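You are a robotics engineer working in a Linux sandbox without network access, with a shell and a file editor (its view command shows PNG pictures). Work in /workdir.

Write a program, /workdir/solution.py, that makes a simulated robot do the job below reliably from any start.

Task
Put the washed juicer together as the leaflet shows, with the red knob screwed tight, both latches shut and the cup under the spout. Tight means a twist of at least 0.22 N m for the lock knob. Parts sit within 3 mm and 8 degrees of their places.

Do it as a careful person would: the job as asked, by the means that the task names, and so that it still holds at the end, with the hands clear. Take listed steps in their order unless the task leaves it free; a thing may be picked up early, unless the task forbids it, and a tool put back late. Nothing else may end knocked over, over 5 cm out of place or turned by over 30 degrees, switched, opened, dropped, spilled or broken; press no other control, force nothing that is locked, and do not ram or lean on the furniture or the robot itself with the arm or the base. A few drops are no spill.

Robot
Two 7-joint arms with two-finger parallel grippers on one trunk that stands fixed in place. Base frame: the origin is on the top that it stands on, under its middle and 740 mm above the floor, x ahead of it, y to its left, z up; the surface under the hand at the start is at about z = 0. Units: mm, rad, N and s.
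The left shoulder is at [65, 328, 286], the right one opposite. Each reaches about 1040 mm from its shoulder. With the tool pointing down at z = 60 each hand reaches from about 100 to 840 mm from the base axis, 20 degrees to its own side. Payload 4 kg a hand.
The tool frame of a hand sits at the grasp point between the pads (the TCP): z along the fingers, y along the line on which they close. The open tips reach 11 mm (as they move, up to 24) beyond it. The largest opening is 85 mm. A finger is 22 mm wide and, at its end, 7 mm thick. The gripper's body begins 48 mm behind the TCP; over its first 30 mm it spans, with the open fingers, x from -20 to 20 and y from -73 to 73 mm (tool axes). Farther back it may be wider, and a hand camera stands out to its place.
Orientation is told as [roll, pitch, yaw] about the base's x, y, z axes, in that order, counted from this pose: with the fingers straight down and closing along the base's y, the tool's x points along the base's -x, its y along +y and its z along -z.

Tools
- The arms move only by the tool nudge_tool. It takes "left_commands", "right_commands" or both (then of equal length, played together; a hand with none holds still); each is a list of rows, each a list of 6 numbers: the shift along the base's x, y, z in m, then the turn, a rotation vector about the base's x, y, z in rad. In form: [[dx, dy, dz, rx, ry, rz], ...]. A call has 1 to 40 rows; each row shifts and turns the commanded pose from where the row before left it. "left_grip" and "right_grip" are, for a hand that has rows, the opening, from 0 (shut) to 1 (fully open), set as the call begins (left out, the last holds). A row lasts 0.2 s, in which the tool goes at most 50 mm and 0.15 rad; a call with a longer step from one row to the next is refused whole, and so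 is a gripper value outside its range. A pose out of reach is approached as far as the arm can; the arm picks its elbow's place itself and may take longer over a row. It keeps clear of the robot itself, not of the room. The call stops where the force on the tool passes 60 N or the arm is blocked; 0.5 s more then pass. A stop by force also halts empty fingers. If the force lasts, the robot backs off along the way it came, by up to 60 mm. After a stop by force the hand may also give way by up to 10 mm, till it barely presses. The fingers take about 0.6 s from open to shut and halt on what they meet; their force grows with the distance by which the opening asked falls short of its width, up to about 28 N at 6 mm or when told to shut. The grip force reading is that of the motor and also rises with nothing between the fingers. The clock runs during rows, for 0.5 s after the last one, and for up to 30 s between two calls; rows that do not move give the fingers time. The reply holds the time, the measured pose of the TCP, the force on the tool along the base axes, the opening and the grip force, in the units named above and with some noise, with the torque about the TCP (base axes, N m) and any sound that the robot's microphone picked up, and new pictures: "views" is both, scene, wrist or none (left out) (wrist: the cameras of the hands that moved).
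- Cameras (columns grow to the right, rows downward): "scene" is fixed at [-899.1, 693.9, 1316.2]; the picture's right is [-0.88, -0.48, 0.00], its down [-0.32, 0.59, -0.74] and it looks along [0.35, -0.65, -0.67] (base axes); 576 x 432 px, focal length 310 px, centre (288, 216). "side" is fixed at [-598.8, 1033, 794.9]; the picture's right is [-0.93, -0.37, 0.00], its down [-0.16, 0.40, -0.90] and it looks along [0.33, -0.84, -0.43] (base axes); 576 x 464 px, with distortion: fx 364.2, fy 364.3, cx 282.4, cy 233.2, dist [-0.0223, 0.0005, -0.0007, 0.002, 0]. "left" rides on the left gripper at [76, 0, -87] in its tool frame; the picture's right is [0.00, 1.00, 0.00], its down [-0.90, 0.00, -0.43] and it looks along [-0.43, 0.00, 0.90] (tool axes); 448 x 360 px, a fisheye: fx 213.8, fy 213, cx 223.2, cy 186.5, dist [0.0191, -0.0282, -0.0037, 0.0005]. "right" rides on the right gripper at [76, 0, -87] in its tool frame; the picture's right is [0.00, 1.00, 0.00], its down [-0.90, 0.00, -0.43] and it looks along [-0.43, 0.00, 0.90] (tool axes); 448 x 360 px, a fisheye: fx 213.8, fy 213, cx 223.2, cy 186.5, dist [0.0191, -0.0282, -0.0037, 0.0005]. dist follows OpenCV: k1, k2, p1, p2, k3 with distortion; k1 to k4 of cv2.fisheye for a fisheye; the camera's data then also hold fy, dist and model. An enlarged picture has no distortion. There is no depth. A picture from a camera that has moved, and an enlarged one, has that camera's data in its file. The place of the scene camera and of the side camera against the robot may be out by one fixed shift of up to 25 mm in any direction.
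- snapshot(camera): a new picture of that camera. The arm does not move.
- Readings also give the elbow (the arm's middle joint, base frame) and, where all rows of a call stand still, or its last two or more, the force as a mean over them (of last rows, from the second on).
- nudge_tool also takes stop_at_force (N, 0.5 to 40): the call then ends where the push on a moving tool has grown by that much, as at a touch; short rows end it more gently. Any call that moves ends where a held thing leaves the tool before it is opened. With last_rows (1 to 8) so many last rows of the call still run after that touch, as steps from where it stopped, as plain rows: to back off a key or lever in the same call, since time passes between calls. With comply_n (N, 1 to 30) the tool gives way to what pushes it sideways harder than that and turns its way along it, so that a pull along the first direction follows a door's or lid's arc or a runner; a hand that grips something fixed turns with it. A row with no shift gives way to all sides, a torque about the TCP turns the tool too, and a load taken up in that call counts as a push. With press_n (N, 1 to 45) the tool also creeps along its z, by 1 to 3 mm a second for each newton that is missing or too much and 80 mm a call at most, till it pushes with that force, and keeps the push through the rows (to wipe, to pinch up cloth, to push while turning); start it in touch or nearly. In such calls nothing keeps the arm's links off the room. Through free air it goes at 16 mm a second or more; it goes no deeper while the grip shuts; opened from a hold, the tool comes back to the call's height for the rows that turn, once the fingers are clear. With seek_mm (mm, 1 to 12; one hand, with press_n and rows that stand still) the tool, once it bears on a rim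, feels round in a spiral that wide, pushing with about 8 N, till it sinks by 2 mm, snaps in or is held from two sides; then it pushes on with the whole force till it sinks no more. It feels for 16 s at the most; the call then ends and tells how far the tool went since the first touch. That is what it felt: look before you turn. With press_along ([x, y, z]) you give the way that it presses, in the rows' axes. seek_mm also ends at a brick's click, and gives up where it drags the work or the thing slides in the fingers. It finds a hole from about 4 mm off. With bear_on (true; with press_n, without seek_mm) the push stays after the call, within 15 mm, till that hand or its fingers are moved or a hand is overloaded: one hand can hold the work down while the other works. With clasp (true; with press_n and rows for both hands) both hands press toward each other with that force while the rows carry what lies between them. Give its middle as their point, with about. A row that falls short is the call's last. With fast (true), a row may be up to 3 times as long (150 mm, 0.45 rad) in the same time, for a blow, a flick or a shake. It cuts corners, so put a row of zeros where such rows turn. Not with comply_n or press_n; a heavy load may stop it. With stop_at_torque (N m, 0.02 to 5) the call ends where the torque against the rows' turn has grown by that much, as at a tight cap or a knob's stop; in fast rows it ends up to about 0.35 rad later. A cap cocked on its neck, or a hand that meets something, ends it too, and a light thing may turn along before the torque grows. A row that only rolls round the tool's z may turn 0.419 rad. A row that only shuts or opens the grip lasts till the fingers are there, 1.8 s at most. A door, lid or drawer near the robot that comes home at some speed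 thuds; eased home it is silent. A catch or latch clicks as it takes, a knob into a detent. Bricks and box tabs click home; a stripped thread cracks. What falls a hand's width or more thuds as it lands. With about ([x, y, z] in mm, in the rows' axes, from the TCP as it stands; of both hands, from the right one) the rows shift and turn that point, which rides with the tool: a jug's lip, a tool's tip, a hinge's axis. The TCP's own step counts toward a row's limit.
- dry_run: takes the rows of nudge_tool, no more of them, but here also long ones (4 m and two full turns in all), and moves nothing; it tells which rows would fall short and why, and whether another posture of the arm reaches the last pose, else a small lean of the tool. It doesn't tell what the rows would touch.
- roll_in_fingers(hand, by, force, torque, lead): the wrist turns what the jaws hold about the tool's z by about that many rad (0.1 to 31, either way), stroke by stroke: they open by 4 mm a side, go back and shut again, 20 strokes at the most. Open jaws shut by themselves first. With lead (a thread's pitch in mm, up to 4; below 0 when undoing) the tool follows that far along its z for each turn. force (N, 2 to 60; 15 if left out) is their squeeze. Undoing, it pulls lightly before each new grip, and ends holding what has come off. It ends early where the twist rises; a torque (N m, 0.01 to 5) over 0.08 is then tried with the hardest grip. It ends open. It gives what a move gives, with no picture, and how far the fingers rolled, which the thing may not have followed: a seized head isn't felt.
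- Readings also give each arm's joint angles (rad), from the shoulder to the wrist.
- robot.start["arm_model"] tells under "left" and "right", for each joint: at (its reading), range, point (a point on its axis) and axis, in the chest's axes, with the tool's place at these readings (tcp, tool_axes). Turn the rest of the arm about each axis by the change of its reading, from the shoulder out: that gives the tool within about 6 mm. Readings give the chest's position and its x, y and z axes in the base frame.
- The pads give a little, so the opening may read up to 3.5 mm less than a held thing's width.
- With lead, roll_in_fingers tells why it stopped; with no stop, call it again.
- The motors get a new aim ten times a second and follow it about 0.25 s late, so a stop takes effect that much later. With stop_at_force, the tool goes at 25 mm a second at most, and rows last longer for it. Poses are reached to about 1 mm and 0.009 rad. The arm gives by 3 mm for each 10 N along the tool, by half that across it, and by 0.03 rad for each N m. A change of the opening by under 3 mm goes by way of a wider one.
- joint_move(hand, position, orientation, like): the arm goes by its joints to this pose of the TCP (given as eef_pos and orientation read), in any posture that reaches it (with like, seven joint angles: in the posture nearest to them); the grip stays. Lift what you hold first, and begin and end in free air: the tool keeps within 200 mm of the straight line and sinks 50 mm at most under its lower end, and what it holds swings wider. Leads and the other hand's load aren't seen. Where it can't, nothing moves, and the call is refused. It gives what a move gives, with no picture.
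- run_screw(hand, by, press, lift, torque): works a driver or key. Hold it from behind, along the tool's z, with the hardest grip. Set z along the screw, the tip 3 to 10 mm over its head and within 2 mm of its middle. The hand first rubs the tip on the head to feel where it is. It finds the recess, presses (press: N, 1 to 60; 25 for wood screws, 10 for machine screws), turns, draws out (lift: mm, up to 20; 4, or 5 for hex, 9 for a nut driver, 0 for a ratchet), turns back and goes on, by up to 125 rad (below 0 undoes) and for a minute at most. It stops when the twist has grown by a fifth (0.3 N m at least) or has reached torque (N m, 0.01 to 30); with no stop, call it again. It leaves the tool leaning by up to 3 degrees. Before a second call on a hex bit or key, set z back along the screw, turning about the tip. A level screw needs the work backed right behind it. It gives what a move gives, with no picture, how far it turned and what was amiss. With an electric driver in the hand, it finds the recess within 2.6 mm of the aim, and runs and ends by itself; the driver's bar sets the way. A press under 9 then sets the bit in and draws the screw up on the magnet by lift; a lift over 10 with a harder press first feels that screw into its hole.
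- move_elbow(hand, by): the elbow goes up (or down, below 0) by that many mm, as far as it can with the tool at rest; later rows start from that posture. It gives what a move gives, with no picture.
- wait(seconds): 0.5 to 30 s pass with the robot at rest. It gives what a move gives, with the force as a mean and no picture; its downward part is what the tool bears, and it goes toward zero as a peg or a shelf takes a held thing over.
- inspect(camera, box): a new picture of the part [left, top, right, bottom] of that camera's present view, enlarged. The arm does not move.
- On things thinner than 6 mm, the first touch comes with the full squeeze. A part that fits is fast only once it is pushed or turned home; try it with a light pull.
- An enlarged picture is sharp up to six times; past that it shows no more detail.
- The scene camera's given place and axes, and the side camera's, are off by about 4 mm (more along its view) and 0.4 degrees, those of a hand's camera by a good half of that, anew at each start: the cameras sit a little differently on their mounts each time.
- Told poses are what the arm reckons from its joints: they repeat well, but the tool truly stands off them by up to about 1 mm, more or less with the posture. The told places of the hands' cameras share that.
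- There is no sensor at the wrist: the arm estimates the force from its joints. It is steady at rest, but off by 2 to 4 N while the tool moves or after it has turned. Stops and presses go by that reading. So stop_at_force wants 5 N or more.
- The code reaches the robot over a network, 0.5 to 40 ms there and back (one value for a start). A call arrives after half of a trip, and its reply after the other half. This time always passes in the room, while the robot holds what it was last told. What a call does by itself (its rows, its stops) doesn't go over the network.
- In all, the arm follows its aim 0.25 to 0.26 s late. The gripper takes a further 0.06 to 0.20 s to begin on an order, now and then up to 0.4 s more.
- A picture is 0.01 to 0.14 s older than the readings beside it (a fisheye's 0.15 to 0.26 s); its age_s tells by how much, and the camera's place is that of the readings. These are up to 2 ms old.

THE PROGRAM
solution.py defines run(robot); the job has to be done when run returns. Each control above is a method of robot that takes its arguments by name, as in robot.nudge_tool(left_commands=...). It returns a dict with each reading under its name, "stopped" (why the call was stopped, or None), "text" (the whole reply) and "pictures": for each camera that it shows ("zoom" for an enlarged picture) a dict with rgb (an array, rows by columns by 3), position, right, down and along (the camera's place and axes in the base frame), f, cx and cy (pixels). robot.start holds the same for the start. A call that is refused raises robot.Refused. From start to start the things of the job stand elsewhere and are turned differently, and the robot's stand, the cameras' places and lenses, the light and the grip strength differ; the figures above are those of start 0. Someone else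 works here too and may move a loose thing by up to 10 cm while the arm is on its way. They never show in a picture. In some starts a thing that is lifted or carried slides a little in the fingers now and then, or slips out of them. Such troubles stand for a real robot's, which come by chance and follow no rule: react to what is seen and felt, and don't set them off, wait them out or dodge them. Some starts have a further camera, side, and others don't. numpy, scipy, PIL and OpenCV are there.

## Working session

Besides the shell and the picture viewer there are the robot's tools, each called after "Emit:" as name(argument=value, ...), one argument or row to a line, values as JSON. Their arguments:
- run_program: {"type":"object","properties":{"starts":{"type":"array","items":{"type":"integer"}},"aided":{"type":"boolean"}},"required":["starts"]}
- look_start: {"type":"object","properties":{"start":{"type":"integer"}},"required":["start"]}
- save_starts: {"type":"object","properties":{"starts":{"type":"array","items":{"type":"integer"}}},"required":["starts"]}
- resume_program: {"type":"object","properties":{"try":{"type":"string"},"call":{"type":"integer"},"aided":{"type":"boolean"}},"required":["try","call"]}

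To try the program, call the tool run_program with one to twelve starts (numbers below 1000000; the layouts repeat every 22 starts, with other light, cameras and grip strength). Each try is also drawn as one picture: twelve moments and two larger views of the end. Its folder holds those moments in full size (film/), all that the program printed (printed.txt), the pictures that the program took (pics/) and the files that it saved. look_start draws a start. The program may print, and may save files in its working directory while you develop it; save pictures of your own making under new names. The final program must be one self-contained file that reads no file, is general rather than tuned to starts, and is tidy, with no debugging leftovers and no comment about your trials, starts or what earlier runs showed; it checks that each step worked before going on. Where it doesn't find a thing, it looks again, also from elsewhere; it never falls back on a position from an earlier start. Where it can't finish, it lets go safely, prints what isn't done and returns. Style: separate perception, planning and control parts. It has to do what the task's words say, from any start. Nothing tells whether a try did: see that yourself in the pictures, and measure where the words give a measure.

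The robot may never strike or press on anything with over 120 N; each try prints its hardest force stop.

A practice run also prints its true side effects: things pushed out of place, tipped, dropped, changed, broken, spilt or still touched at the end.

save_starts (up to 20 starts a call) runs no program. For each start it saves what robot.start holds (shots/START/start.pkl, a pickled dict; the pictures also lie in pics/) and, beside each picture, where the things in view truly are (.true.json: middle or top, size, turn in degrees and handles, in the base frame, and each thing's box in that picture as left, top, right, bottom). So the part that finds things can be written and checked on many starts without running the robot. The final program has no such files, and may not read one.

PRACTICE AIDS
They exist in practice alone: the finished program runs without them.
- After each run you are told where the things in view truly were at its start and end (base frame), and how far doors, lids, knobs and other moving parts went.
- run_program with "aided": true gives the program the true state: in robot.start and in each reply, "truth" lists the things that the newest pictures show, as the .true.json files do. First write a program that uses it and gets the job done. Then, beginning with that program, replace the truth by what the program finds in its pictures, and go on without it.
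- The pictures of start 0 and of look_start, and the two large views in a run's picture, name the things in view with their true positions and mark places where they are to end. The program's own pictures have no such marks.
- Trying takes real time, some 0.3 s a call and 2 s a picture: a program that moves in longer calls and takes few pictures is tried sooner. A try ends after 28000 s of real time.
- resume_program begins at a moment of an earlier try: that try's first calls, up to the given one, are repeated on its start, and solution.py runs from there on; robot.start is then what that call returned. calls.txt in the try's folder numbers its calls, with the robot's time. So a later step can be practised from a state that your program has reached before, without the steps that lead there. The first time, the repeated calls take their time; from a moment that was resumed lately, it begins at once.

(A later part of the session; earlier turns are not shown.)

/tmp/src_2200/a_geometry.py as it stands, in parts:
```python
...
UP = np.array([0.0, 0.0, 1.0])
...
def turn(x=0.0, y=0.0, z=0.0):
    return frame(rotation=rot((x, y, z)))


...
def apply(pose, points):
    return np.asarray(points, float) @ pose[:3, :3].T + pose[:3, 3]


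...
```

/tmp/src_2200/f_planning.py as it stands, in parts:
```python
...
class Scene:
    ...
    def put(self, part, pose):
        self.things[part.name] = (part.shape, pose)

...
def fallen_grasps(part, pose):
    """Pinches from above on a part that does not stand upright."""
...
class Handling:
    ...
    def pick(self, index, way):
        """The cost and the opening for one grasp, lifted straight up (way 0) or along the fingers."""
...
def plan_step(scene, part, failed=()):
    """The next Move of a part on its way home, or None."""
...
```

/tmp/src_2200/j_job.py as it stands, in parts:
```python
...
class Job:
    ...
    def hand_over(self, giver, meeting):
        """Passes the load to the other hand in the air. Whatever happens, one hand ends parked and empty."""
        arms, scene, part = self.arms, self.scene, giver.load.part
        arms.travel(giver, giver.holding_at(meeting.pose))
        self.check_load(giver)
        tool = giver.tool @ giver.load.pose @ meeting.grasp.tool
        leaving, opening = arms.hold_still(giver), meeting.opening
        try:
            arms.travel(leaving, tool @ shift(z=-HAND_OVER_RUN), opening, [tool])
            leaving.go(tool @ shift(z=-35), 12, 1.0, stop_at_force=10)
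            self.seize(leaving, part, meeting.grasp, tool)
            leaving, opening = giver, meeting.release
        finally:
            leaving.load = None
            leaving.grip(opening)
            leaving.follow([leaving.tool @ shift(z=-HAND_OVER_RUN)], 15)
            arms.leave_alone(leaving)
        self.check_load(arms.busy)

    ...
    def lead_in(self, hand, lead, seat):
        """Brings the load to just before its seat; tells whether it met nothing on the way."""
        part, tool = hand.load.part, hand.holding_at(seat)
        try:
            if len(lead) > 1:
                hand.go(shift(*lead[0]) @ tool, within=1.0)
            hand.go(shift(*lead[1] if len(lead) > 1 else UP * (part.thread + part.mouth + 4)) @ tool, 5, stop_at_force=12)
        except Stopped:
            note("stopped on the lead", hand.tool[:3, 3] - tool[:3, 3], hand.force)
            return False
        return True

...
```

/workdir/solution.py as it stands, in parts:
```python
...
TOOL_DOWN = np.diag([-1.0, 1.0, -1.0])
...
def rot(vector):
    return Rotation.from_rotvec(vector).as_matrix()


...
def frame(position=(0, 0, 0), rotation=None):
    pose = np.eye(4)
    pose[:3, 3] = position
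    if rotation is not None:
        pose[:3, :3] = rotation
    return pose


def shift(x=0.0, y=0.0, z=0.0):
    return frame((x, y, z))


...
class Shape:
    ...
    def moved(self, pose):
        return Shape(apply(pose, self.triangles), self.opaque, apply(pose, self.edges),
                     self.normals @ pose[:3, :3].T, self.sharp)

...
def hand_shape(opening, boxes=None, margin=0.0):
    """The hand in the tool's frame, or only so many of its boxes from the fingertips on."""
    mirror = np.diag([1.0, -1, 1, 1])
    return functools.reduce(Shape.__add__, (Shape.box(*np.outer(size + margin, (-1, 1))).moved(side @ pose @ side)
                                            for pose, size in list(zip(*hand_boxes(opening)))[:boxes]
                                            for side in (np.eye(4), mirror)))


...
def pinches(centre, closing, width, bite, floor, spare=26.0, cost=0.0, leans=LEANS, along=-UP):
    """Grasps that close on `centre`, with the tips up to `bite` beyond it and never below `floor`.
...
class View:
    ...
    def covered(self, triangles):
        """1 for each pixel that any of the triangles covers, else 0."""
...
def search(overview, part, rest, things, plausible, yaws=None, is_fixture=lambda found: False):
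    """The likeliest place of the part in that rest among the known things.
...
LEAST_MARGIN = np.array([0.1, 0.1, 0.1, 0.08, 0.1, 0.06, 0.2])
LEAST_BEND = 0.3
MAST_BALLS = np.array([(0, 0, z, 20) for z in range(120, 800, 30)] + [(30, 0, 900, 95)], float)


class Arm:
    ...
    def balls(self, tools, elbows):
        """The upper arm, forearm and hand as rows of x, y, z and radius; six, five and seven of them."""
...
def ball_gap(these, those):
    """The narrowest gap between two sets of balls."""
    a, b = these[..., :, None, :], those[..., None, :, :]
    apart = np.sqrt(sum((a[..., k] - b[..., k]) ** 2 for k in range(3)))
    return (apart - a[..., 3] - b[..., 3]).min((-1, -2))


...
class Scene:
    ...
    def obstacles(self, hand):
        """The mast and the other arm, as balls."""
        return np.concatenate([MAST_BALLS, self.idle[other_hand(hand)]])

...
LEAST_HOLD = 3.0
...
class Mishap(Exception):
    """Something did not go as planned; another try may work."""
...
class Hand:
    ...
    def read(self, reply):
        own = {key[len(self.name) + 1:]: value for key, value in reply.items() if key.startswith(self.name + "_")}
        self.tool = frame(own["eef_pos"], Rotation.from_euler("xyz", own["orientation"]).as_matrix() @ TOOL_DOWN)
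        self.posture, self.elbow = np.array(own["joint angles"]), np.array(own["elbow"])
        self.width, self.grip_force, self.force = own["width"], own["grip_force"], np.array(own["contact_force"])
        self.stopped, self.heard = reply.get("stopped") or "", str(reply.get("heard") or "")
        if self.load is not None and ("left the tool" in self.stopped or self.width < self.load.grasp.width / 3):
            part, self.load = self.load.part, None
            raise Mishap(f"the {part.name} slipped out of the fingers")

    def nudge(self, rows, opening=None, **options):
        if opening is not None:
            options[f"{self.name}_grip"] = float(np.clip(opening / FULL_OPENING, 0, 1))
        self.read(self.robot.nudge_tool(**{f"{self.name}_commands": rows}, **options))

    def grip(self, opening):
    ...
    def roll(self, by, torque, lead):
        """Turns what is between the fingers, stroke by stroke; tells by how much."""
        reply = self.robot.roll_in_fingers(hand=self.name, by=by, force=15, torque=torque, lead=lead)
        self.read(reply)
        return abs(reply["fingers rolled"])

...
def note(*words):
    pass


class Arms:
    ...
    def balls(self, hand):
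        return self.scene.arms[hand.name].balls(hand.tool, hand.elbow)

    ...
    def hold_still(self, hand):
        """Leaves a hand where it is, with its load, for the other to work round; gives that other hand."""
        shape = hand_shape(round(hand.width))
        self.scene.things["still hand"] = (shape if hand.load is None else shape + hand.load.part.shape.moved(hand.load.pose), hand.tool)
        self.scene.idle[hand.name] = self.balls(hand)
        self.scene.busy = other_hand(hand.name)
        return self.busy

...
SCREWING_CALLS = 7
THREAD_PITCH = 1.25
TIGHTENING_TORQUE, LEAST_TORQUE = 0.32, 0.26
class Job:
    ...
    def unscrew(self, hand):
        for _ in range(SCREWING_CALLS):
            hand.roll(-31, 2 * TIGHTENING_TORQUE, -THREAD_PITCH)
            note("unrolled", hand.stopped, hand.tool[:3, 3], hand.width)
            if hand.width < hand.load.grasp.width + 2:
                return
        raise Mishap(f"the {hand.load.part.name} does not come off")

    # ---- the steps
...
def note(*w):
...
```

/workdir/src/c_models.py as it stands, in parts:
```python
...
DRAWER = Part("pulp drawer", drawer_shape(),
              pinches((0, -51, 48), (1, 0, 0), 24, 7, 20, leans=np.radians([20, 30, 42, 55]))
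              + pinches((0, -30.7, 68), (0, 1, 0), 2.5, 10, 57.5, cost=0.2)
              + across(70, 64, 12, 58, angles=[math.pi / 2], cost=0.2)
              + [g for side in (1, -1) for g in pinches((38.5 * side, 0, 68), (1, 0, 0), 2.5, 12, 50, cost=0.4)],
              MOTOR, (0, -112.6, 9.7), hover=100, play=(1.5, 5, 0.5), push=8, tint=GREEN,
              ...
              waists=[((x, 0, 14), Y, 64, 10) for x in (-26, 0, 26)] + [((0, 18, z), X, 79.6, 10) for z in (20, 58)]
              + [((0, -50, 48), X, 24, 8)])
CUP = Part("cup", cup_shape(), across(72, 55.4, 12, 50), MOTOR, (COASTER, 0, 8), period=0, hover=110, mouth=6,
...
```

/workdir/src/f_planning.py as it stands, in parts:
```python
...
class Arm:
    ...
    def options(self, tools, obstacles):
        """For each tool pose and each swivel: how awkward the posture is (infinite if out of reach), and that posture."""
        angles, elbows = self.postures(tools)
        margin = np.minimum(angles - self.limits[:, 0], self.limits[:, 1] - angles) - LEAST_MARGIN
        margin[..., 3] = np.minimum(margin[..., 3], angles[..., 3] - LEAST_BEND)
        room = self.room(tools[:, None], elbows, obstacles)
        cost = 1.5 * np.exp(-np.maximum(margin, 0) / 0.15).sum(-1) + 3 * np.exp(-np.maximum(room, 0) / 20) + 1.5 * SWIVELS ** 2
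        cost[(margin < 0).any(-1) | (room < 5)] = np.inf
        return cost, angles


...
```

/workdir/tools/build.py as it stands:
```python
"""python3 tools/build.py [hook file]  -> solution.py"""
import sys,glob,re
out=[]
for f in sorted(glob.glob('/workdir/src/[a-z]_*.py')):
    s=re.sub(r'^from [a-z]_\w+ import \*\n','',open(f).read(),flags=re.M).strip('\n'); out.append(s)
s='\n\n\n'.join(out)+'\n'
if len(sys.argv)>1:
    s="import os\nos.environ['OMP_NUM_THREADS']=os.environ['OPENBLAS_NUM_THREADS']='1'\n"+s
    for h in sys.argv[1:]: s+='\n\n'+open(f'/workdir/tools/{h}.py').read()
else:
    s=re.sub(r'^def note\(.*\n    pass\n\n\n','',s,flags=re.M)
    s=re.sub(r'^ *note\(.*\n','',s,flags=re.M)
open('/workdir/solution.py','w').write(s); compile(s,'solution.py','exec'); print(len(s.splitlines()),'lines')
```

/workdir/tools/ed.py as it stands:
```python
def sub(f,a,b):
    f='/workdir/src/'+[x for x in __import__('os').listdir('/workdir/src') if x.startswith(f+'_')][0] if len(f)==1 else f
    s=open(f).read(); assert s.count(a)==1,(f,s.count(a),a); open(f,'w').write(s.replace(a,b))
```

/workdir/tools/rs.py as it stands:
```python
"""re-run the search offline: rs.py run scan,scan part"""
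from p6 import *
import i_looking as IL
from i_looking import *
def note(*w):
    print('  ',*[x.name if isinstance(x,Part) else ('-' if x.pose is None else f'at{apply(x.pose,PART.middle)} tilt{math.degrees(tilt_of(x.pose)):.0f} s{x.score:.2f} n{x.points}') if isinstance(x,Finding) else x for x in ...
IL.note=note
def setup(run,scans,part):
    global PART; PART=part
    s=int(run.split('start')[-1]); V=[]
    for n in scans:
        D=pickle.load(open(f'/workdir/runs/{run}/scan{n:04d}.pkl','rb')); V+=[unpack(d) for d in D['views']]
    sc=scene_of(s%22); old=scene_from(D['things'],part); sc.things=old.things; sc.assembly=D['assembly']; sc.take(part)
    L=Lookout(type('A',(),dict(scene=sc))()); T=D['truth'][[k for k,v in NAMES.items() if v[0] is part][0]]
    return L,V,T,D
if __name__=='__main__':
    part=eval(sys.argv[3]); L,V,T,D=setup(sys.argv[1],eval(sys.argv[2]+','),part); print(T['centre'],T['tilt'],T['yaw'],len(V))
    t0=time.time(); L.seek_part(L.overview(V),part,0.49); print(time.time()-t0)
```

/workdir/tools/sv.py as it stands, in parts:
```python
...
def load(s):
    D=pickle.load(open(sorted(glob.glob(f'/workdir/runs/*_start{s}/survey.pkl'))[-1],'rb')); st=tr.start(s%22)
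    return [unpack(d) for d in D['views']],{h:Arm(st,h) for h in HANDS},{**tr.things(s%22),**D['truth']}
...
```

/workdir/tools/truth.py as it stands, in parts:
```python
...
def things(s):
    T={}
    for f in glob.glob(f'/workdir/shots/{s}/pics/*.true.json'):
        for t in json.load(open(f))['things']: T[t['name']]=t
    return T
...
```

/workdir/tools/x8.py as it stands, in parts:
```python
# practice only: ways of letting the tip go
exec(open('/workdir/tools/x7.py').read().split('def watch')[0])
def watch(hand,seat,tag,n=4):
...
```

```bash
cd /workdir/tools; export OMP_NUM_THREADS=1 OPENBLAS_NUM_THREADS=1; python3 - <<'E'
import sys; sys.path.insert(0,'/workdir/tools')
from ed import sub
sub('c','''              + [((0, -50, 48), X, 24, 8)])''','''              + [((0, -50, 48), X, 24, 8)] + [((x, 24, 39.2), UP, 78.3, 9) for x in (32, -32)])''')
sub('f','''        cost[(margin < 0).any(-1) | (room < 5)] = np.inf
''','''        cost[(margin < 0).any(-1) | (room < 5)] = np.inf
        cost[(tools[:, 0, 3] < self.shoulder[0] - 40) & (np.abs(tools[:, 1, 3]) < abs(self.shoulder[1]))] = np.inf
''')
E
cat > p8.py <<'E'
from rs import *
L,V,T,D=setup('032_start141',(81,),DRAWER); sc=L.scene
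for k,rest in enumerate(DRAWER.rests):
  for yaw in (0.3,2.0):
    p=turn(z=yaw)@rest.pose; p[:2,3]+=np.array((221,-395))-apply(p,DRAWER.middle)[:2]; sc.put(DRAWER,p); t0=time.time()
    m=plan_step(sc,DRAWER); print(k,yaw,len(fallen_grasps(DRAWER,p)) if k else '',m and (m.pick.hand,m.pick.grasp.width,m.pick.grasp.tool[:3,3].round(),m.meeting and m.meeting.grasp.width),round(time.time()-t0),flush=True)
E
timeout 500 python3 p8.py | cut -c1-150
```

```text
0 0.3  ('right', 24, array([  0., -57.,  64.]), None) 3
0 2.0  ('right', 2.5, array([  0., -31.,  84.]), None) 0
1 0.3 50 ('right', 64, array([-33.,   0.,  18.]), 2.5) 1
1 2.0 50 ('right', 64, array([-34.,   0.,  11.]), 2.5) 1
2 0.3 80 ('right', 24, array([  0., -56.,  33.]), 64) 1
2 2.0 80 ('right', 64, array([29.,  0.,  6.]), 64) 1
3 0.3 22 ('right', 24, array([  0., -65.,  42.]), 2.5) 1
3 2.0 22 ('right', 24, array([  0., -65.,  42.]), 2.5) 1
4 0.3 50 ('right', 64, array([34.,  0., 11.]), 64) 1
4 2.0 50 ('right', 64, array([33., -0., 18.]), 2.5) 1
5 0.3 30 ('left', 79.6, array([ 0., 21., 21.]), 2.5) 1
5 2.0 30 ('right', 79.6, array([-0., 20., 60.]), 24) 1
6 0.3 28 ('right', 79.6, array([ 0., 21., 57.]), 64) 1
6 2.0 28 ('right', 79.6, array([-0., 21., 57.]), 64) 1
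7 0.3 30 ('right', 78.3, array([-36.,  26.,  39.]), 2.5) 1
7 2.0 30 ('right', 78.3, array([-36.,  26.,  39.]), 2.5) 1
8 0.3 30 ('right', 78.3, array([36., 26., 39.]), 2.5) 1
8 2.0 30 ('right', 78.3, array([36., 26., 39.]), 2.5) 1
```

```bash
cd /workdir; grep -h REFUSED runs/0[23]*/log.txt | sed -E 's/^ *\. [0-9]+ ([a-z_]+).*REFUSED/\1/' | cut -c1-120 | sed -E 's/[0-9]+/N/g' | sort | uniq -c; grep -l Traceback runs/0[23]*/log.txt; python3 tools/build.py; awk 'length>130' solution.py | wc -l; awk 'length>125' solution.py | wc -l;  awk 'length>120' solution.py | wc -l; awk 'length>130 {print FILENAME": "FNR": "length}' solution.py; cat src/a_geometry.py src/b_shapes.py
```

```text
     47 joint_move it found no way there; nothing moved
runs/020_start44/log.txt
runs/020_start50/log.txt
runs/020_start58/log.txt
runs/020_start63/log.txt
runs/020_start65/log.txt
runs/032_start141/log.txt
2739 lines
8
23
57
solution.py: 376: 139
solution.py: 867: 141
solution.py: 1165: 131
solution.py: 1173: 134
solution.py: 1500: 137
solution.py: 1578: 133
solution.py: 1811: 138
solution.py: 2019: 137
import collections
import functools
import itertools
import math

import cv2
import numpy as np
from scipy import ndimage
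from scipy.spatial import cKDTree
from scipy.spatial.transform import Rotation

# ======================================================================================
# Geometry: rigid poses as 4 x 4 matrices, in mm and rad
# ======================================================================================

HANDS = ("left", "right")
TOOL_DOWN = np.diag([-1.0, 1.0, -1.0])
UP = np.array([0.0, 0.0, 1.0])
CUBE_CORNERS = np.array(list(itertools.product((-1, 1), repeat=3)), float)


def other_hand(name):
    return HANDS[1 - HANDS.index(name)]


def unit(v):
    v = np.asarray(v, float)
    return v / np.maximum(np.linalg.norm(v, axis=-1, keepdims=True), 1e-12)


def wrap(angle, period=2 * math.pi):
    return (angle + period / 2) % period - period / 2


def rot(vector):
    return Rotation.from_rotvec(vector).as_matrix()


def rotvec(matrix):
    return Rotation.from_matrix(matrix).as_rotvec()


def axis_turns(axis, angles):
    """Rotations about a coordinate axis, one for each angle."""
    cross = np.cross(np.eye(3), np.eye(3)[axis])
    angles = angles[..., None, None]
    return np.eye(3) + np.sin(angles) * cross + (1 - np.cos(angles)) * (cross @ cross)


def frame(position=(0, 0, 0), rotation=None):
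    pose = np.eye(4)
    pose[:3, 3] = position
    if rotation is not None:
        pose[:3, :3] = rotation
    return pose


def shift(x=0.0, y=0.0, z=0.0):
    return frame((x, y, z))


def turn(x=0.0, y=0.0, z=0.0):
    return frame(rotation=rot((x, y, z)))


def upright(x, y, z=0.0, yaw=0.0):
    return frame((x, y, z), rot((0, 0, yaw)))


def inverse(pose):
    return frame(-pose[:3, :3].T @ pose[:3, 3], pose[:3, :3].T)


def apply(pose, points):
    return np.asarray(points, float) @ pose[:3, :3].T + pose[:3, 3]


def yaw_of(pose):
    return math.atan2(pose[1, 0] - pose[0, 1], pose[0, 0] + pose[1, 1])


def tilt_of(pose):
    return math.acos(np.clip(pose[2, 2], -1, 1))


def is_upright(pose):
    return tilt_of(pose) < 0.3


def gap(a, b):
    """Distance and angle between two poses."""
    return np.linalg.norm(a[:3, 3] - b[:3, 3]), np.linalg.norm(rotvec(a[:3, :3] @ b[:3, :3].T))


def slid(before, after):
    """`before`, shifted and turned on the table as far as `after` is."""
    return frame((*after[:2, 3], before[2, 3]), rot(UP * yaw_of(after @ inverse(before))) @ before[:3, :3])


def between(a, b, share):
    spin = rotvec(b[:3, :3] @ a[:3, :3].T)
    return frame(a[:3, 3] + share * (b[:3, 3] - a[:3, 3]), rot(share * spin) @ a[:3, :3])


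def tool_frame(position, along, closing):
    """Tool pose whose fingers point `along` and close on the line `closing`."""
    z = unit(along)
    y = unit(np.asarray(closing, float) - z * (z @ closing))
    return frame(position, np.column_stack([np.cross(y, z), y, z]))


def polar(radius, angle, z=0.0):
    angle = np.asarray(angle, float)
    return np.stack(np.broadcast_arrays(radius * np.cos(angle), radius * np.sin(angle), z), -1)
from a_geometry import *

# ======================================================================================
# Shapes: triangle meshes with the edges that a camera can see
# ======================================================================================

SIDES = 48


def stadium(radius, length=0.0):
    """Outline of a circle about the origin, drawn out towards -y by `length`."""
    if not length:
        return polar(radius, np.arange(SIDES) * 2 * math.pi / SIDES)[:, :2]
    half = polar(radius, np.linspace(0, math.pi, SIDES // 2 + 1))[:, :2]
    return np.vstack([half, -half - (0, length)])


def hexagon(flats, corners=6):
    """Hexagon with a flat facing +x, `flats` across, with `corners` points on its outline."""
    angle = np.arange(corners) * 2 * math.pi / corners + (math.pi / 6 if corners == 6 else 0)
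    return polar(flats / 2 / np.cos(wrap(angle, math.pi / 3)), angle)[:, :2]


def rounded(half_x, half_y, radius):
    arc = np.linspace(0, math.pi / 2, 5)
    signs = ((1, 1), (-1, 1), (-1, -1), (1, -1))
    return np.vstack([polar(radius, arc + k * math.pi / 2)[:, :2] + (sx * (half_x - radius), sy * (half_y - radius))
                      for k, (sx, sy) in enumerate(signs)])


def ring(outline, z):
    return np.column_stack([outline, np.full(len(outline), float(z))])


def cap(points):
    """Triangles that fill a flat outline which runs anticlockwise about z."""
    left, out = list(range(len(points))), []
    while len(left) > 3:
        for k in range(len(left)):
            ear = [left[k - 1], left[k], left[(k + 1) % len(left)]]
            corners = points[ear, :2]
            sides = np.roll(corners, -1, 0) - corners
            rest = points[[i for i in left if i not in ear], None, :2] - corners
            inside = (sides[:, 0] * rest[..., 1] - sides[:, 1] * rest[..., 0] > -1e-9).all(1)
            if sides[0, 0] * sides[1, 1] - sides[0, 1] * sides[1, 0] > 1e-9 and not inside.any():
                break
        out.append(ear)
        del left[k]
    return points[np.array(out + [left])]


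def ball_triangles(balls):
    """A rough skin over balls, which are rows of x, y, z and radius."""
    rim = polar(1, np.arange(5) * math.pi / 2)
    upper = np.array([(a, b, UP) for a, b in zip(rim, rim[1:])])
    faces = 1.45 * np.concatenate([upper, upper[:, ::-1] * (1, 1, -1)])
    return (balls[:, None, None, :3] + faces * balls[:, None, None, 3:]).reshape(-1, 3, 3)


class Shape:
    """Triangles, and the outward edges between them, each with the normals of its two faces."""

    def __init__(self, triangles, opaque, edges, normals, sharp):
        self.triangles, self.opaque = triangles, opaque
        self.edges, self.normals, self.sharp = edges, normals, sharp
        self._skins = {}

    @classmethod
    def loft(cls, rings, hollow=False, clear=False, smooth=False):
        """Skin over rings that go up the outside; a hollow shape goes on down the inside."""
        rings = np.array(list(rings) + ([rings[0]] if hollow else []), float)
        a, d = rings[:-1], rings[1:]
        b, c = np.roll(a, -1, 1), np.roll(d, -1, 1)
        faces = [np.stack([a, b, c], 2).reshape(-1, 3, 3), np.stack([a, c, d], 2).reshape(-1, 3, 3)]
        if not hollow:
            faces += [cap(rings[0])[:, ::-1], cap(rings[-1])]
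        faces = np.concatenate(faces)
        normal = unit(np.cross(faces[:, 1] - faces[:, 0], faces[:, 2] - faces[:, 0]))
        seen, edges, normals = {}, [], []
        for index, face in enumerate(faces):
            for k in range(3):
                p, q = face[k], face[(k + 1) % 3]
                other = seen.get((q.tobytes(), p.tobytes()))
                if other is None:
                    seen[p.tobytes(), q.tobytes()] = index
                elif np.cross(normal[index], normal[other]) @ unit(q - p) > 0.02:
                    edges.append((p, q))
                    normals.append((normal[index], normal[other]))
        normals = np.array(normals)
        sharp = ((normals[:, 0] * normals[:, 1]).sum(1) < 0.88) & (not smooth)
        return cls(faces, np.full(len(faces), not clear), np.array(edges), normals, np.where(sharp, 1 + clear, 0))

    @classmethod
    def lathe(cls, profile, length=0.0, **kind):
        return cls.loft([ring(stadium(r, length), z) for r, z in profile], **kind)

    @classmethod
    def prism(cls, outline, low, high, **kind):
        return cls.loft([ring(outline, low), ring(outline, high)], **kind)

    @classmethod
    def box(cls, x, y, z, **kind):
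        return cls.prism([(x[0], y[0]), (x[1], y[0]), (x[1], y[1]), (x[0], y[1])], *z, **kind)

    @classmethod
    def pebble(cls, centre, size, radius):
        """Box with all its edges rounded."""
        half, rings = np.array(size) / 2, []
        for angle in np.r_[np.linspace(-1.4, 0, 4), np.linspace(1e-9, 1.4, 4)]:
            inset = radius * (1 - math.cos(angle))
            z = (half[2] - radius) * (1 if angle > 0 else -1) + radius * math.sin(angle)
            rings.append(ring(rounded(half[0] - inset, half[1] - inset, radius - inset), z) + centre)
        return cls.loft(rings, smooth=True)

    def __add__(self, other):
        names = ("triangles", "opaque", "edges", "normals", "sharp")
        return Shape(*(np.concatenate([getattr(self, n), getattr(other, n)]) for n in names))

    def moved(self, pose):
        return Shape(apply(pose, self.triangles), self.opaque, apply(pose, self.edges),
                     self.normals @ pose[:3, :3].T, self.sharp)

    def showing(self, test):
        """The same solid with only those edges to look for whose middles (x, y, z) pass the test."""
        keep = test(*self.edges.mean(1).T)
        return Shape(self.triangles, self.opaque, self.edges[keep], self.normals[keep], self.sharp[keep])

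    def plain(self):
        return self.showing(lambda x, y, z: np.zeros(len(x), bool))

    def centre_of_weight(self):
        sides = self.triangles[:, 1:] - self.triangles[:, :1]
        return np.average(self.triangles.mean(1), 0, np.linalg.norm(np.cross(sides[:, 0], sides[:, 1]), axis=1))

    def solid(self, pose):
        """The triangles that hide what lies behind them."""
        return apply(pose, self.triangles[self.opaque])

    def outline(self, eye):
        """Indices of the edges that stand out when seen from `eye`: creases and silhouettes."""
        facing = np.einsum("efk,ek->ef", self.normals, eye - self.edges.mean(1)) > 0
        shown = (facing[:, 0] != facing[:, 1]) | ((self.sharp == 1) & facing.any(1)) | (self.sharp == 2)
        return np.flatnonzero(shown)

    def skin(self, spacing=3.0):
        """Points all over the surface, for clearance checks."""
        if spacing not in self._skins:
            clouds = []
            for face in self.triangles:
                lengths = np.linalg.norm(np.roll(face, -1, 0) - np.roll(face, -2, 0), axis=1)
                apex, left, right = np.roll(face, -lengths.argmin(), 0)
                base = np.linspace(left, right, int(lengths.min() / spacing * 1.5) + 2)
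                clouds.append(np.linspace(base, apex, int(lengths.max() / spacing * 1.5) + 2).reshape(-1, 3))
            cloud = np.concatenate(clouds)
            cells = np.round(cloud / spacing).astype(np.int64) @ (1 << 40, 1 << 20, 1)
            self._skins[spacing] = cloud[np.unique(cells, return_index=True)[1]]
        return self._skins[spacing]
```

```bash
cd /workdir; cat src/d_vision.py
```

```text
from c_models import *

# ======================================================================================
# Perception, part 1: pictures, and fitting a shape's edges to them
# ======================================================================================

FAINT_EDGE = 0.07


def camera_pose(picture):
    axes = np.column_stack([picture["right"], picture["down"], picture["along"]])
    u, _, vt = np.linalg.svd(axes)
    return frame(picture["position"], u @ vt)


class View:
    """An enlarged picture, which has no distortion, with the place of its camera."""

    def __init__(self, picture, mount=None, blockers=None):
        self.rgb = np.asarray(picture["rgb"])
        self.f, self.centre = float(picture["f"]), np.array([picture["cx"], picture["cy"]], float)
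        self.told = camera_pose(picture)
        self.mount = np.eye(4) if mount is None else mount
        self.blockers = np.zeros((0, 3, 3)) if blockers is None else blockers
        self.size = np.array(self.rgb.shape[1::-1])

    @property
    @functools.lru_cache(maxsize=6)
    def tone(self):
        return cv2.GaussianBlur(np.sqrt(self.rgb.astype(np.float32) + 8), (0, 0), 0.7)

    @property
    def pose(self):
        return self.told @ self.mount

    @property
    def eye(self):
        return self.pose[:3, 3]

    def local(self, points):
        return apply(inverse(self.pose), points)

    def pixels(self, local):
        return self.f * local[..., :2] / np.maximum(local[..., 2:], 1e-3) + self.centre

    def project(self, points):
        return self.pixels(self.local(points))

    def inside(self, pixels, margin=3):
        return ((pixels > margin) & (pixels < self.size - 1 - margin)).all(-1)

    def scale(self, point):
        """Millimetres to a pixel at that point."""
        return max(self.local(point)[2], 20.0) / self.f

    def hidden(self, points, triangles, slack=0.8):
        """Which points lie behind any of the triangles or behind the hand."""
        faces = self.local(np.concatenate([triangles, self.blockers]))
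        faces = faces[(faces[..., 2] > 1).all(1)]
        local = self.local(points)
        out = np.zeros(len(points), bool)
        if not len(faces) or not len(points):
            return out
        corner, spot = self.pixels(faces), self.pixels(local)
        side = np.roll(corner, -1, 1) - corner
        area = side[:, 0, 0] * side[:, 1, 1] - side[:, 0, 1] * side[:, 1, 0]
        low, high = corner.min(1), corner.max(1)
        keep = (area < -1e-6) & (low < spot.max(0)).all(1) & (high > spot.min(0)).all(1)
        corner, side, area, low, high, faces = (a[keep] for a in (corner, side, area, low, high, faces))
        x, y = spot[:, :1], spot[:, 1:]
        p, t = np.nonzero((x >= low[:, 0]) & (x <= high[:, 0]) & (y >= low[:, 1]) & (y <= high[:, 1]))
        offset = spot[p, None] - corner[t]
        share = (side[t, :, 0] * offset[..., 1] - side[t, :, 1] * offset[..., 0]) / area[t, None]
        depth = 1 / np.maximum((share / faces[t][:, [2, 0, 1], 2]).sum(1), 1e-9)
        out[p[(share >= 0).all(1) & (depth < local[p, 2] - slack)]] = True
        return out

    def covered(self, triangles):
        """1 for each pixel that any of the triangles covers, else 0."""
        faces = self.local(triangles)
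        corners = self.pixels(faces[(faces[..., 2] > 5).all(1)])
        corners = corners[(corners.max(1) > 0).all(1) & (corners.min(1) < self.size).all(1)]
        mask = np.zeros(self.size[::-1], np.uint8)
        for corner in np.round(corners).astype(np.int32):
            cv2.fillConvexPoly(mask, corner, 1)
        return mask

    def tint(self, triangles):
        """How much redder than green, and how much greener than blue, the triangles look; None if unseen."""
        depth = cv2.distanceTransform(self.covered(triangles), cv2.DIST_L2, 3) * (1 - self.covered(self.blockers))
        if not depth.any():
            return None
        colour = np.median(self.rgb[depth > min(2, 0.6 * depth.max())], axis=0)
        return -np.diff(colour) / (colour.sum() + 10)

    @functools.lru_cache(maxsize=14)
    def field(self, blur):
        """Edge direction as a doubled angle, with a length of 1 on a clear edge and 0 on a plain face."""
        if blur:
            return cv2.GaussianBlur(self.field(0), (0, 0), blur) * math.sqrt(1 + blur * blur / 2.5)
        gx, gy = (cv2.Sobel(self.tone, cv2.CV_32F, *order, scale=1 / 8) for order in ((1, 0), (0, 1)))
        xx, yy, xy = (gx * gx).mean(2), (gy * gy).mean(2), (gx * gy).mean(2)
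        return np.dstack([xx - yy, 2 * xy]) / (xx + yy + FAINT_EDGE ** 2)[..., None]


def lookup(image, pixels):
    """The image at fractional pixels, zero outside it."""
    flat = np.ascontiguousarray(pixels.reshape(-1, 2), np.float32)
    flat = np.concatenate([flat, np.zeros((-len(flat) % 1024 or 1024, 2), np.float32)]).reshape(-1, 1024, 2)
    values = cv2.remap(image, flat, None, cv2.INTER_LINEAR)
    return values.reshape(-1, *image.shape[2:])[:pixels.size // 2].reshape(pixels.shape[:-1] + image.shape[2:])


class Trace:
    """Points on those edges of a shape that one view should show, in the shape's own frame."""

    def __init__(self, view, shape, pose, others=None, step=4.0, most=700):
        self.view = view
        index = shape.outline(apply(inverse(pose), view.eye))
        local = view.local(apply(pose, shape.edges[index]))
        ahead = (local[..., 2] > 5).all(1)
        index, ends = index[ahead], view.pixels(local[ahead])
        length = np.linalg.norm(ends[:, 1] - ends[:, 0], axis=1)
        total = np.r_[0, np.cumsum(length)]
        at = np.arange(0.5, total[-1], step)
        which = np.searchsorted(total, at) - 1
        edge, share = index[which], (at - total[which]) / length[which]
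        along = shape.edges[edge, 1] - shape.edges[edge, 0]
        points = shape.edges[edge, 0] + share[:, None] * along
        keep = np.flatnonzero(view.inside(view.project(apply(pose, points))))
        keep = keep[::len(keep) // (2 * most) + 1]
        self.framed = len(keep)
        solid = shape.solid(pose)
        keep = keep[~view.hidden(apply(pose, points[keep]), solid if others is None else np.concatenate([solid, others]))]
        self.edge, self.share = edge[keep], share[keep]
        self.points, self.along = points[keep], unit(along[keep])

    def __len__(self):
        return len(self.points)

    def drawn(self, poses):
        """Camera coordinates, pixels and edge normals of the points, for one pose or many."""
        relative = inverse(self.view.pose) @ poses
        turned = np.swapaxes(relative[..., :3, :3], -1, -2)
        local, along = self.points @ turned + relative[..., None, :3, 3], self.along @ turned
        tangent = unit(along[..., :2] * local[..., 2:] - local[..., :2] * along[..., 2:])
        return local, self.view.pixels(local), tangent[..., ::-1] * (1, -1)

    def response(self, poses, blur=0):
        """How well the picture bears out each point: 1 on an edge that runs its way."""
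        _, pixels, normal = self.drawn(poses)
        field = lookup(self.view.field(blur), pixels)
        x, y = normal[..., 0], normal[..., 1]
        return field[..., 0] * (x * x - y * y) + field[..., 1] * 2 * x * y

    def measure(self, pose, reach):
        """For each point: how far off the picture's edge lies along its normal, and how plain it is."""
        local, pixels, normal = self.drawn(pose)
        count = int(math.ceil(reach)) + 2
        steps = np.arange(-count, count + 1)
        sideways = np.array([-1.5, 0, 1.5])[:, None, None] * (normal[:, ::-1] * (1, -1))[:, None, None]
        line = pixels[:, None, None] + steps[:, None] * normal[:, None, None] + sideways
        profile = lookup(self.view.tone, np.clip(line, 0, self.view.size - 1)).mean(1)
        slope = np.sqrt(((profile[:, 2:] - profile[:, :-2]) ** 2).mean(2)) / 2
        before, here, after = slope[:, :-2], slope[:, 1:-1], slope[:, 2:]
        where = steps[2:-2] + 0.5 * (before - after) / np.minimum(before - 2 * here + after, -1e-6)
        plain = here ** 2 / (here ** 2 + 0.06 ** 2)
        merit = ((here >= before) & (here > after)) * plain * here ** 0.3 * np.exp(-1.2 * np.minimum((where / reach) ** 2, 9))
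        best = (np.arange(len(self)), merit.argmax(1))
        found = merit[best] > 1e-3
        return local, normal, np.where(found, where[best], 0), plain[best] * found

    def support(self, pose, within=1.3):
        """For each point, 0 to 1: whether an edge of its direction lies right there."""
        _, _, offset, plain = self.measure(pose, 2.0)
        return (np.abs(offset) < within) * np.clip(self.response(pose) * 2, 0, 1) * (plain > 0.15)


def twist(vector):
    return frame(vector[:3], rot(vector[3:]))


def fit(views, shape, pose, loose, others=None, reaches=(5, 3, 2, 1.5), about=None, mount_loose=None, step=4.0):
    """Moves `pose` till the shape's edges lie on those of the views.

    `loose` tells how far the pose may be out, as three shifts and three turns in the frame `about`.
    With `mount_loose` the camera's seat on the hand, which the views share, is corrected as well.
    """
    about = pose if about is None else about
    held = inverse(about) @ pose
    spread = np.maximum(np.r_[loose, np.zeros(6) if mount_loose is None else mount_loose], 1e-6)
    state, mount = np.zeros(12), views[0].mount.copy()
    for reach in reaches:
        traces = [t for t in (Trace(v, shape, pose, others, step) for v in views) if len(t)]
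        if not traces:
            break
        for _ in range(2):
            rows, offsets, weights = [], [], []
            base = about @ twist(state[:6])
            for trace in traces:
                local, normal, offset, plain = trace.measure(pose, reach)
                depth = local[:, 2:]
                pull = trace.view.f / depth * np.hstack([normal, -(normal * local[:, :2] / depth).sum(1, keepdims=True)])
                own = pull @ (inverse(trace.view.pose) @ base)[:3, :3]
                rows.append(np.hstack([own, np.cross(apply(held, trace.points), own), -pull, -np.cross(local, pull)]))
                offsets.append(offset)
                weights.append(plain)
            rows, offsets, weights = np.vstack(rows) * spread, np.concatenate(offsets), np.concatenate(weights)
            change = np.zeros(12)
            for width in (reach, reach * 0.6, reach * 0.4):
                weight = weights / (1 + ((offsets - rows @ change) / width) ** 2) ** 2 * 0.5
                change = np.linalg.solve((rows.T * weight) @ rows + np.eye(12), (rows.T * weight) @ offsets - state / spread)
            state += change * spread
            pose = about @ twist(state[:6]) @ held
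            if mount_loose is not None:
                views[0].mount[:] = mount @ twist(state[6:])
    return pose


def agreement(views, shape, pose, others=None):
    """The share of the shape's visible edges that the views bear out, and how many points tell so."""
    traces = [t for t in (Trace(v, shape, pose, others) for v in views) if len(t)]
    votes = np.concatenate([t.support(pose) for t in traces] + [np.zeros(0)])
    return (float(votes.mean()) if len(votes) else 0.0), len(votes)
```

```bash
cd /workdir; python3 - <<'E'
import re,glob,collections
low=collections.defaultdict(list)
for f in sorted(glob.glob('runs/02[5-9]*/log.txt')+glob.glob('runs/03*/log.txt')):
    L=open(f).read().splitlines(); holding=None; last=None; part=None
    for l in L:
        m=re.match(r'\[\d+ .*?\] plan (\S+ ?\S*)',l)
        if m: part=m.group(1)
        if l.startswith('      .'):
            h='left' if ("'hand': 'left'" in l or 'left_commands' in l) else 'right'
            w=re.search(r' w([\d.]+)/([\d.]+) ',l)
            if w:
                last=h
                if holding==h:
                    if '_grip' in l or 'roll_in' in l or 'left the tool' in l: holding=None
                    elif float(w.group(2))<3: low[(f.split('/')[1],part)].append((int(l.split()[1]),w.group(1),w.group(2)))
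        elif '] shut ' in l: holding=last
for k,v in low.items(): print(k,v[:4],len(v))
E
sed -n '376p;867p;1165p;1173p;1500p;1578p;1811p;2019p' solution.py
```

```text
('032_start136', 'cup left') [(136, '52.4', '0.0'), (138, '52.4', '0.0'), (139, '52.4', '0.0')] 3
    tracks += [(rot((0, side * math.pi / 2, 0)) @ rot(np.outer(side * angles, UP)), range(20, 75)) for side in (1, -1) if period > math.pi]
    weight = np.clip(steepness - 0.3, 0, 1) ** 2 * (1 - cv2.dilate(view.covered(np.concatenate([known, view.blockers])), None, iterations=3))
        rows += [(wrist + s * (tcp - wrist), r) for s, r in ((0.17, 48), (0.34, 46), (0.5, 46), (0.66, 50), (0.8, 60), (0.97, 30))]
        return np.minimum(ball_gap(balls[..., :14, :], obstacles.astype(np.float32)), ball_gap(balls[..., 11:, :], balls[..., :4, :]))
            grasps += pinches(apply(pose, centre), closing, width, bite, 2.0, cost=10 * closing[2] ** 2, along=closing * closing[2] - UP)
            cost = (((low + high) / 2).reshape(tools.shape[:2]) + 0.04 * roll + lead_cost)[..., None] + self.pick_cost[hand][:, None]
        tools = np.array([frame(middle, rot(UP * (heading + aside)) @ TOOL_DOWN) @ turn(y=erect - 0.3) @ shift(z=-part.radius - 55 - back)
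        self.scene.things["still hand"] = (shape if hand.load is None else shape + hand.load.part.shape.moved(hand.load.pose), hand.tool)
```

```bash
cd /workdir/tools; python3 - <<'E'
import sys; sys.path.insert(0,'/workdir/tools')
from ed import sub
sub('c','''    tracks += [(rot((0, side * math.pi / 2, 0)) @ rot(np.outer(side * angles, UP)), range(20, 75)) for side in (1, -1) if period > math.pi]
''','''    if period > math.pi:
        tracks += [(rot((0, side * math.pi / 2, 0)) @ rot(np.outer(side * angles, UP)), range(20, 75)) for side in (1, -1)]
''')
sub('e','''    weight = np.clip(steepness - 0.3, 0, 1) ** 2 * (1 - cv2.dilate(view.covered(np.concatenate([known, view.blockers])), None, iterations=3))
''','''    hidden = cv2.dilate(view.covered(np.concatenate([known, view.blockers])), None, iterations=3)
    weight = np.clip(steepness - 0.3, 0, 1) ** 2 * (1 - hidden)
''')
sub('f','''        rows += [(wrist + s * (tcp - wrist), r) for s, r in ((0.17, 48), (0.34, 46), (0.5, 46), (0.66, 50), (0.8, 60), (0.97, 30))]
''','''        rows += [(wrist + s * (tcp - wrist), r) for s, r in HAND_BALLS]
''')
sub('f','''LEAST_BEND = 0.3
''','''LEAST_BEND = 0.3
HAND_BALLS = ((0.17, 48), (0.34, 46), (0.5, 46), (0.66, 50), (0.8, 60), (0.97, 30))
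''')
sub('f','''        return np.minimum(ball_gap(balls[..., :14, :], obstacles.astype(np.float32)), ball_gap(balls[..., 11:, :], balls[..., :4, :]))
''','''        own = ball_gap(balls[..., 11:, :], balls[..., :4, :])
        return np.minimum(ball_gap(balls[..., :14, :], obstacles.astype(np.float32)), own)
''')
sub('f','''        cost[(margin < 0).any(-1) | (room < 5)] = np.inf
        cost[(tools[:, 0, 3] < self.shoulder[0] - 40) & (np.abs(tools[:, 1, 3]) < abs(self.shoulder[1]))] = np.inf
''','''        inside_trunk = (tools[:, 0, 3] < self.shoulder[0] - 40) & (np.abs(tools[:, 1, 3]) < abs(self.shoulder[1]))
        cost[(margin < 0).any(-1) | (room < 5) | inside_trunk[:, None]] = np.inf
''')
sub('f','''            grasps += pinches(apply(pose, centre), closing, width, bite, 2.0, cost=10 * closing[2] ** 2, along=closing * closing[2] - UP)
''','''            along = closing * closing[2] - UP
            grasps += pinches(apply(pose, centre), closing, width, bite, 2.0, cost=10 * closing[2] ** 2, along=along)
''')
sub('f','''            cost = (((low + high) / 2).reshape(tools.shape[:2]) + 0.04 * roll + lead_cost)[..., None] + self.pick_cost[hand][:, None]
''','''            cost = ((low + high) / 2).reshape(tools.shape[:2]) + 0.04 * roll + lead_cost
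            cost = cost[..., None] + self.pick_cost[hand][:, None]
''')
sub('f','''        tools = np.array([frame(middle, rot(UP * (heading + aside)) @ TOOL_DOWN) @ turn(y=erect - 0.3) @ shift(z=-part.radius - 55 - back)
                          for aside, erect, back in choices])
''','''        tools = np.array([frame(middle, rot(UP * (heading + aside)) @ TOOL_DOWN) @ turn(y=erect - 0.3)
                          @ shift(z=-part.radius - 55 - back) for aside, erect, back in choices])
''')
sub('h','''        shape = hand_shape(round(hand.width))
        self.scene.things["still hand"] = (shape if hand.load is None else shape + hand.load.part.shape.moved(hand.load.pose), hand.tool)
''','''        shape = hand_shape(round(hand.width))
        if hand.load is not None:
            shape += hand.load.part.shape.moved(hand.load.pose)
        self.scene.things["still hand"] = (shape, hand.tool)
''')
sub('g','''        if self.load is not None and ("left the tool" in self.stopped or self.width < self.load.grasp.width / 3):
''','''        if self.load is not None and ("left the tool" in self.stopped or self.width < self.load.grasp.width / 3
                                      or self.grip_force < LEAST_HOLD / 3):
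''')
sub('j','''        for _ in range(SCREWING_CALLS):
            hand.roll(-31, 2 * TIGHTENING_TORQUE, -THREAD_PITCH)
            note("unrolled", hand.stopped, hand.tool[:3, 3], hand.width)
            if hand.width < hand.load.grasp.width + 2:
                return
        raise Mishap(f"the {hand.load.part.name} does not come off")
''','''        load, hand.load = hand.load, None
        for _ in range(SCREWING_CALLS):
            hand.roll(-31, 2 * TIGHTENING_TORQUE, -THREAD_PITCH)
            note("unrolled", hand.stopped, hand.tool[:3, 3], hand.width)
            if hand.width < load.grasp.width + 2:
                hand.load = load
                return
        raise Mishap(f"the {load.part.name} does not come off")
''')
sub('g','''        self.read(self.robot.nudge_tool(**{f"{self.name}_commands": rows}, **options))
''','''        try:
            reply = self.robot.nudge_tool(**{f"{self.name}_commands": rows}, **options)
        except self.robot.Refused as refusal:
            raise Mishap(f"the robot refused a move: {refusal}") from refusal
        self.read(reply)
''')
E
cd ..; python3 tools/build.py; grep -n "TABLE_FRONT\|note" solution.py; python3 - <<'E'
import ast,re,collections
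s=open('/workdir/solution.py').read(); t=ast.parse(s)
names=collections.Counter(re.findall(r'[A-Za-z_]\w*',s))
for n in ast.walk(t):
    if isinstance(n,(ast.FunctionDef,ast.ClassDef)) and names[n.name]<2 and not n.name.startswith('__'): print('unused def',n.name)
for n in t.body:
    if isinstance(n,ast.Assign):
        for x in ast.walk(n):
            if isinstance(x,ast.Name) and isinstance(x.ctx,ast.Store) and names[x.id]<2: print('unused const',x.id)
for f in ast.walk(t):
    if isinstance(f,ast.FunctionDef):
        st={x.id for x in ast.walk(f) if isinstance(x,ast.Name) and isinstance(x.ctx,ast.Store)}|{a.arg for a in f.args.args}
        ld={x.id for x in ast.walk(f) if isinstance(x,ast.Name) and isinstance(x.ctx,ast.Load)}
        u=st-ld-{'_','self'}
        if u: print(f.name,u)
attrs=collections.Counter(x.attr for x in ast.walk(t) if isinstance(x,ast.Attribute) and isinstance(x.ctx,ast.Load))
print({x.attr for x in ast.walk(t) if isinstance(x,ast.Attribute) and isinstance(x.ctx,ast.Store) and not attrs[x.attr]})
E
head -12 solution.py
```

```text
2754 lines
329:TABLE_FRONT = -110.0
unused const TABLE_FRONT
hand_over {'scene'}
{'share', 'framed', 'force', 'edge'}
import collections
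import functools
import itertools
import math

import cv2
import numpy as np
from scipy import ndimage
from scipy.spatial import cKDTree
from scipy.spatial.transform import Rotation

# ======================================================================================
```

```bash
cd /workdir/tools; python3 - <<'E'
import sys,re; sys.path.insert(0,'/workdir/tools')
from ed import sub
sub('c','TABLE_FRONT = -110.0\n','')
sub('j','arms, scene, part = self.arms, self.scene, giver.load.part','arms, part = self.arms, giver.load.part')
sub('d','        self.framed = len(keep)\n','')
sub('d','        self.edge, self.share = edge[keep], share[keep]\n','')
sub('g','''        self.width, self.grip_force, self.force = own["width"], own["grip_force"], np.array(own["contact_force"])''','''        self.width, self.grip_force = own["width"], own["grip_force"]''')
s=open('/workdir/src/j_job.py').read().replace(', hand.force',''); open('/workdir/src/j_job.py','w').write(s)
sub('a','import collections\n','''"""Puts the washed juicer together in the leaflet's order.

Models      the shapes of the gripper and of the parts, their grasps and their seats
Perception  finds and measures things by fitting their edges to pictures of the hand cameras
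Planning    chooses hands, grasps and free ways
Control     moves the arms, checks each step and takes stock after a mishap
"""

import collections
''')
E
cd ..; grep -n "\.force\|\.framed" src/*.py tools/hooks.py tools/x[169].py | cut -c1-120; python3 tools/build.py; head -20 solution.py; cd /tmp && timeout 100 python3 -c "
import time; t=time.time()
exec(open('/workdir/solution.py').read()); print(time.time()-t)"; cp -r /workdir/src /tmp/src_final1; cp /workdir/solution.py /workdir/tools/final1.py.txt
```

```text
2759 lines
"""Puts the washed juicer together in the leaflet's order.

Models      the shapes of the gripper and of the parts, their grasps and their seats
Perception  finds and measures things by fitting their edges to pictures of the hand cameras
Planning    chooses hands, grasps and free ways
Control     moves the arms, checks each step and takes stock after a mishap
"""

import collections
import functools
import itertools
import math

import cv2
import numpy as np
from scipy import ndimage
from scipy.spatial import cKDTree
from scipy.spatial.transform import Rotation

# ======================================================================================
1.7639667987823486
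```

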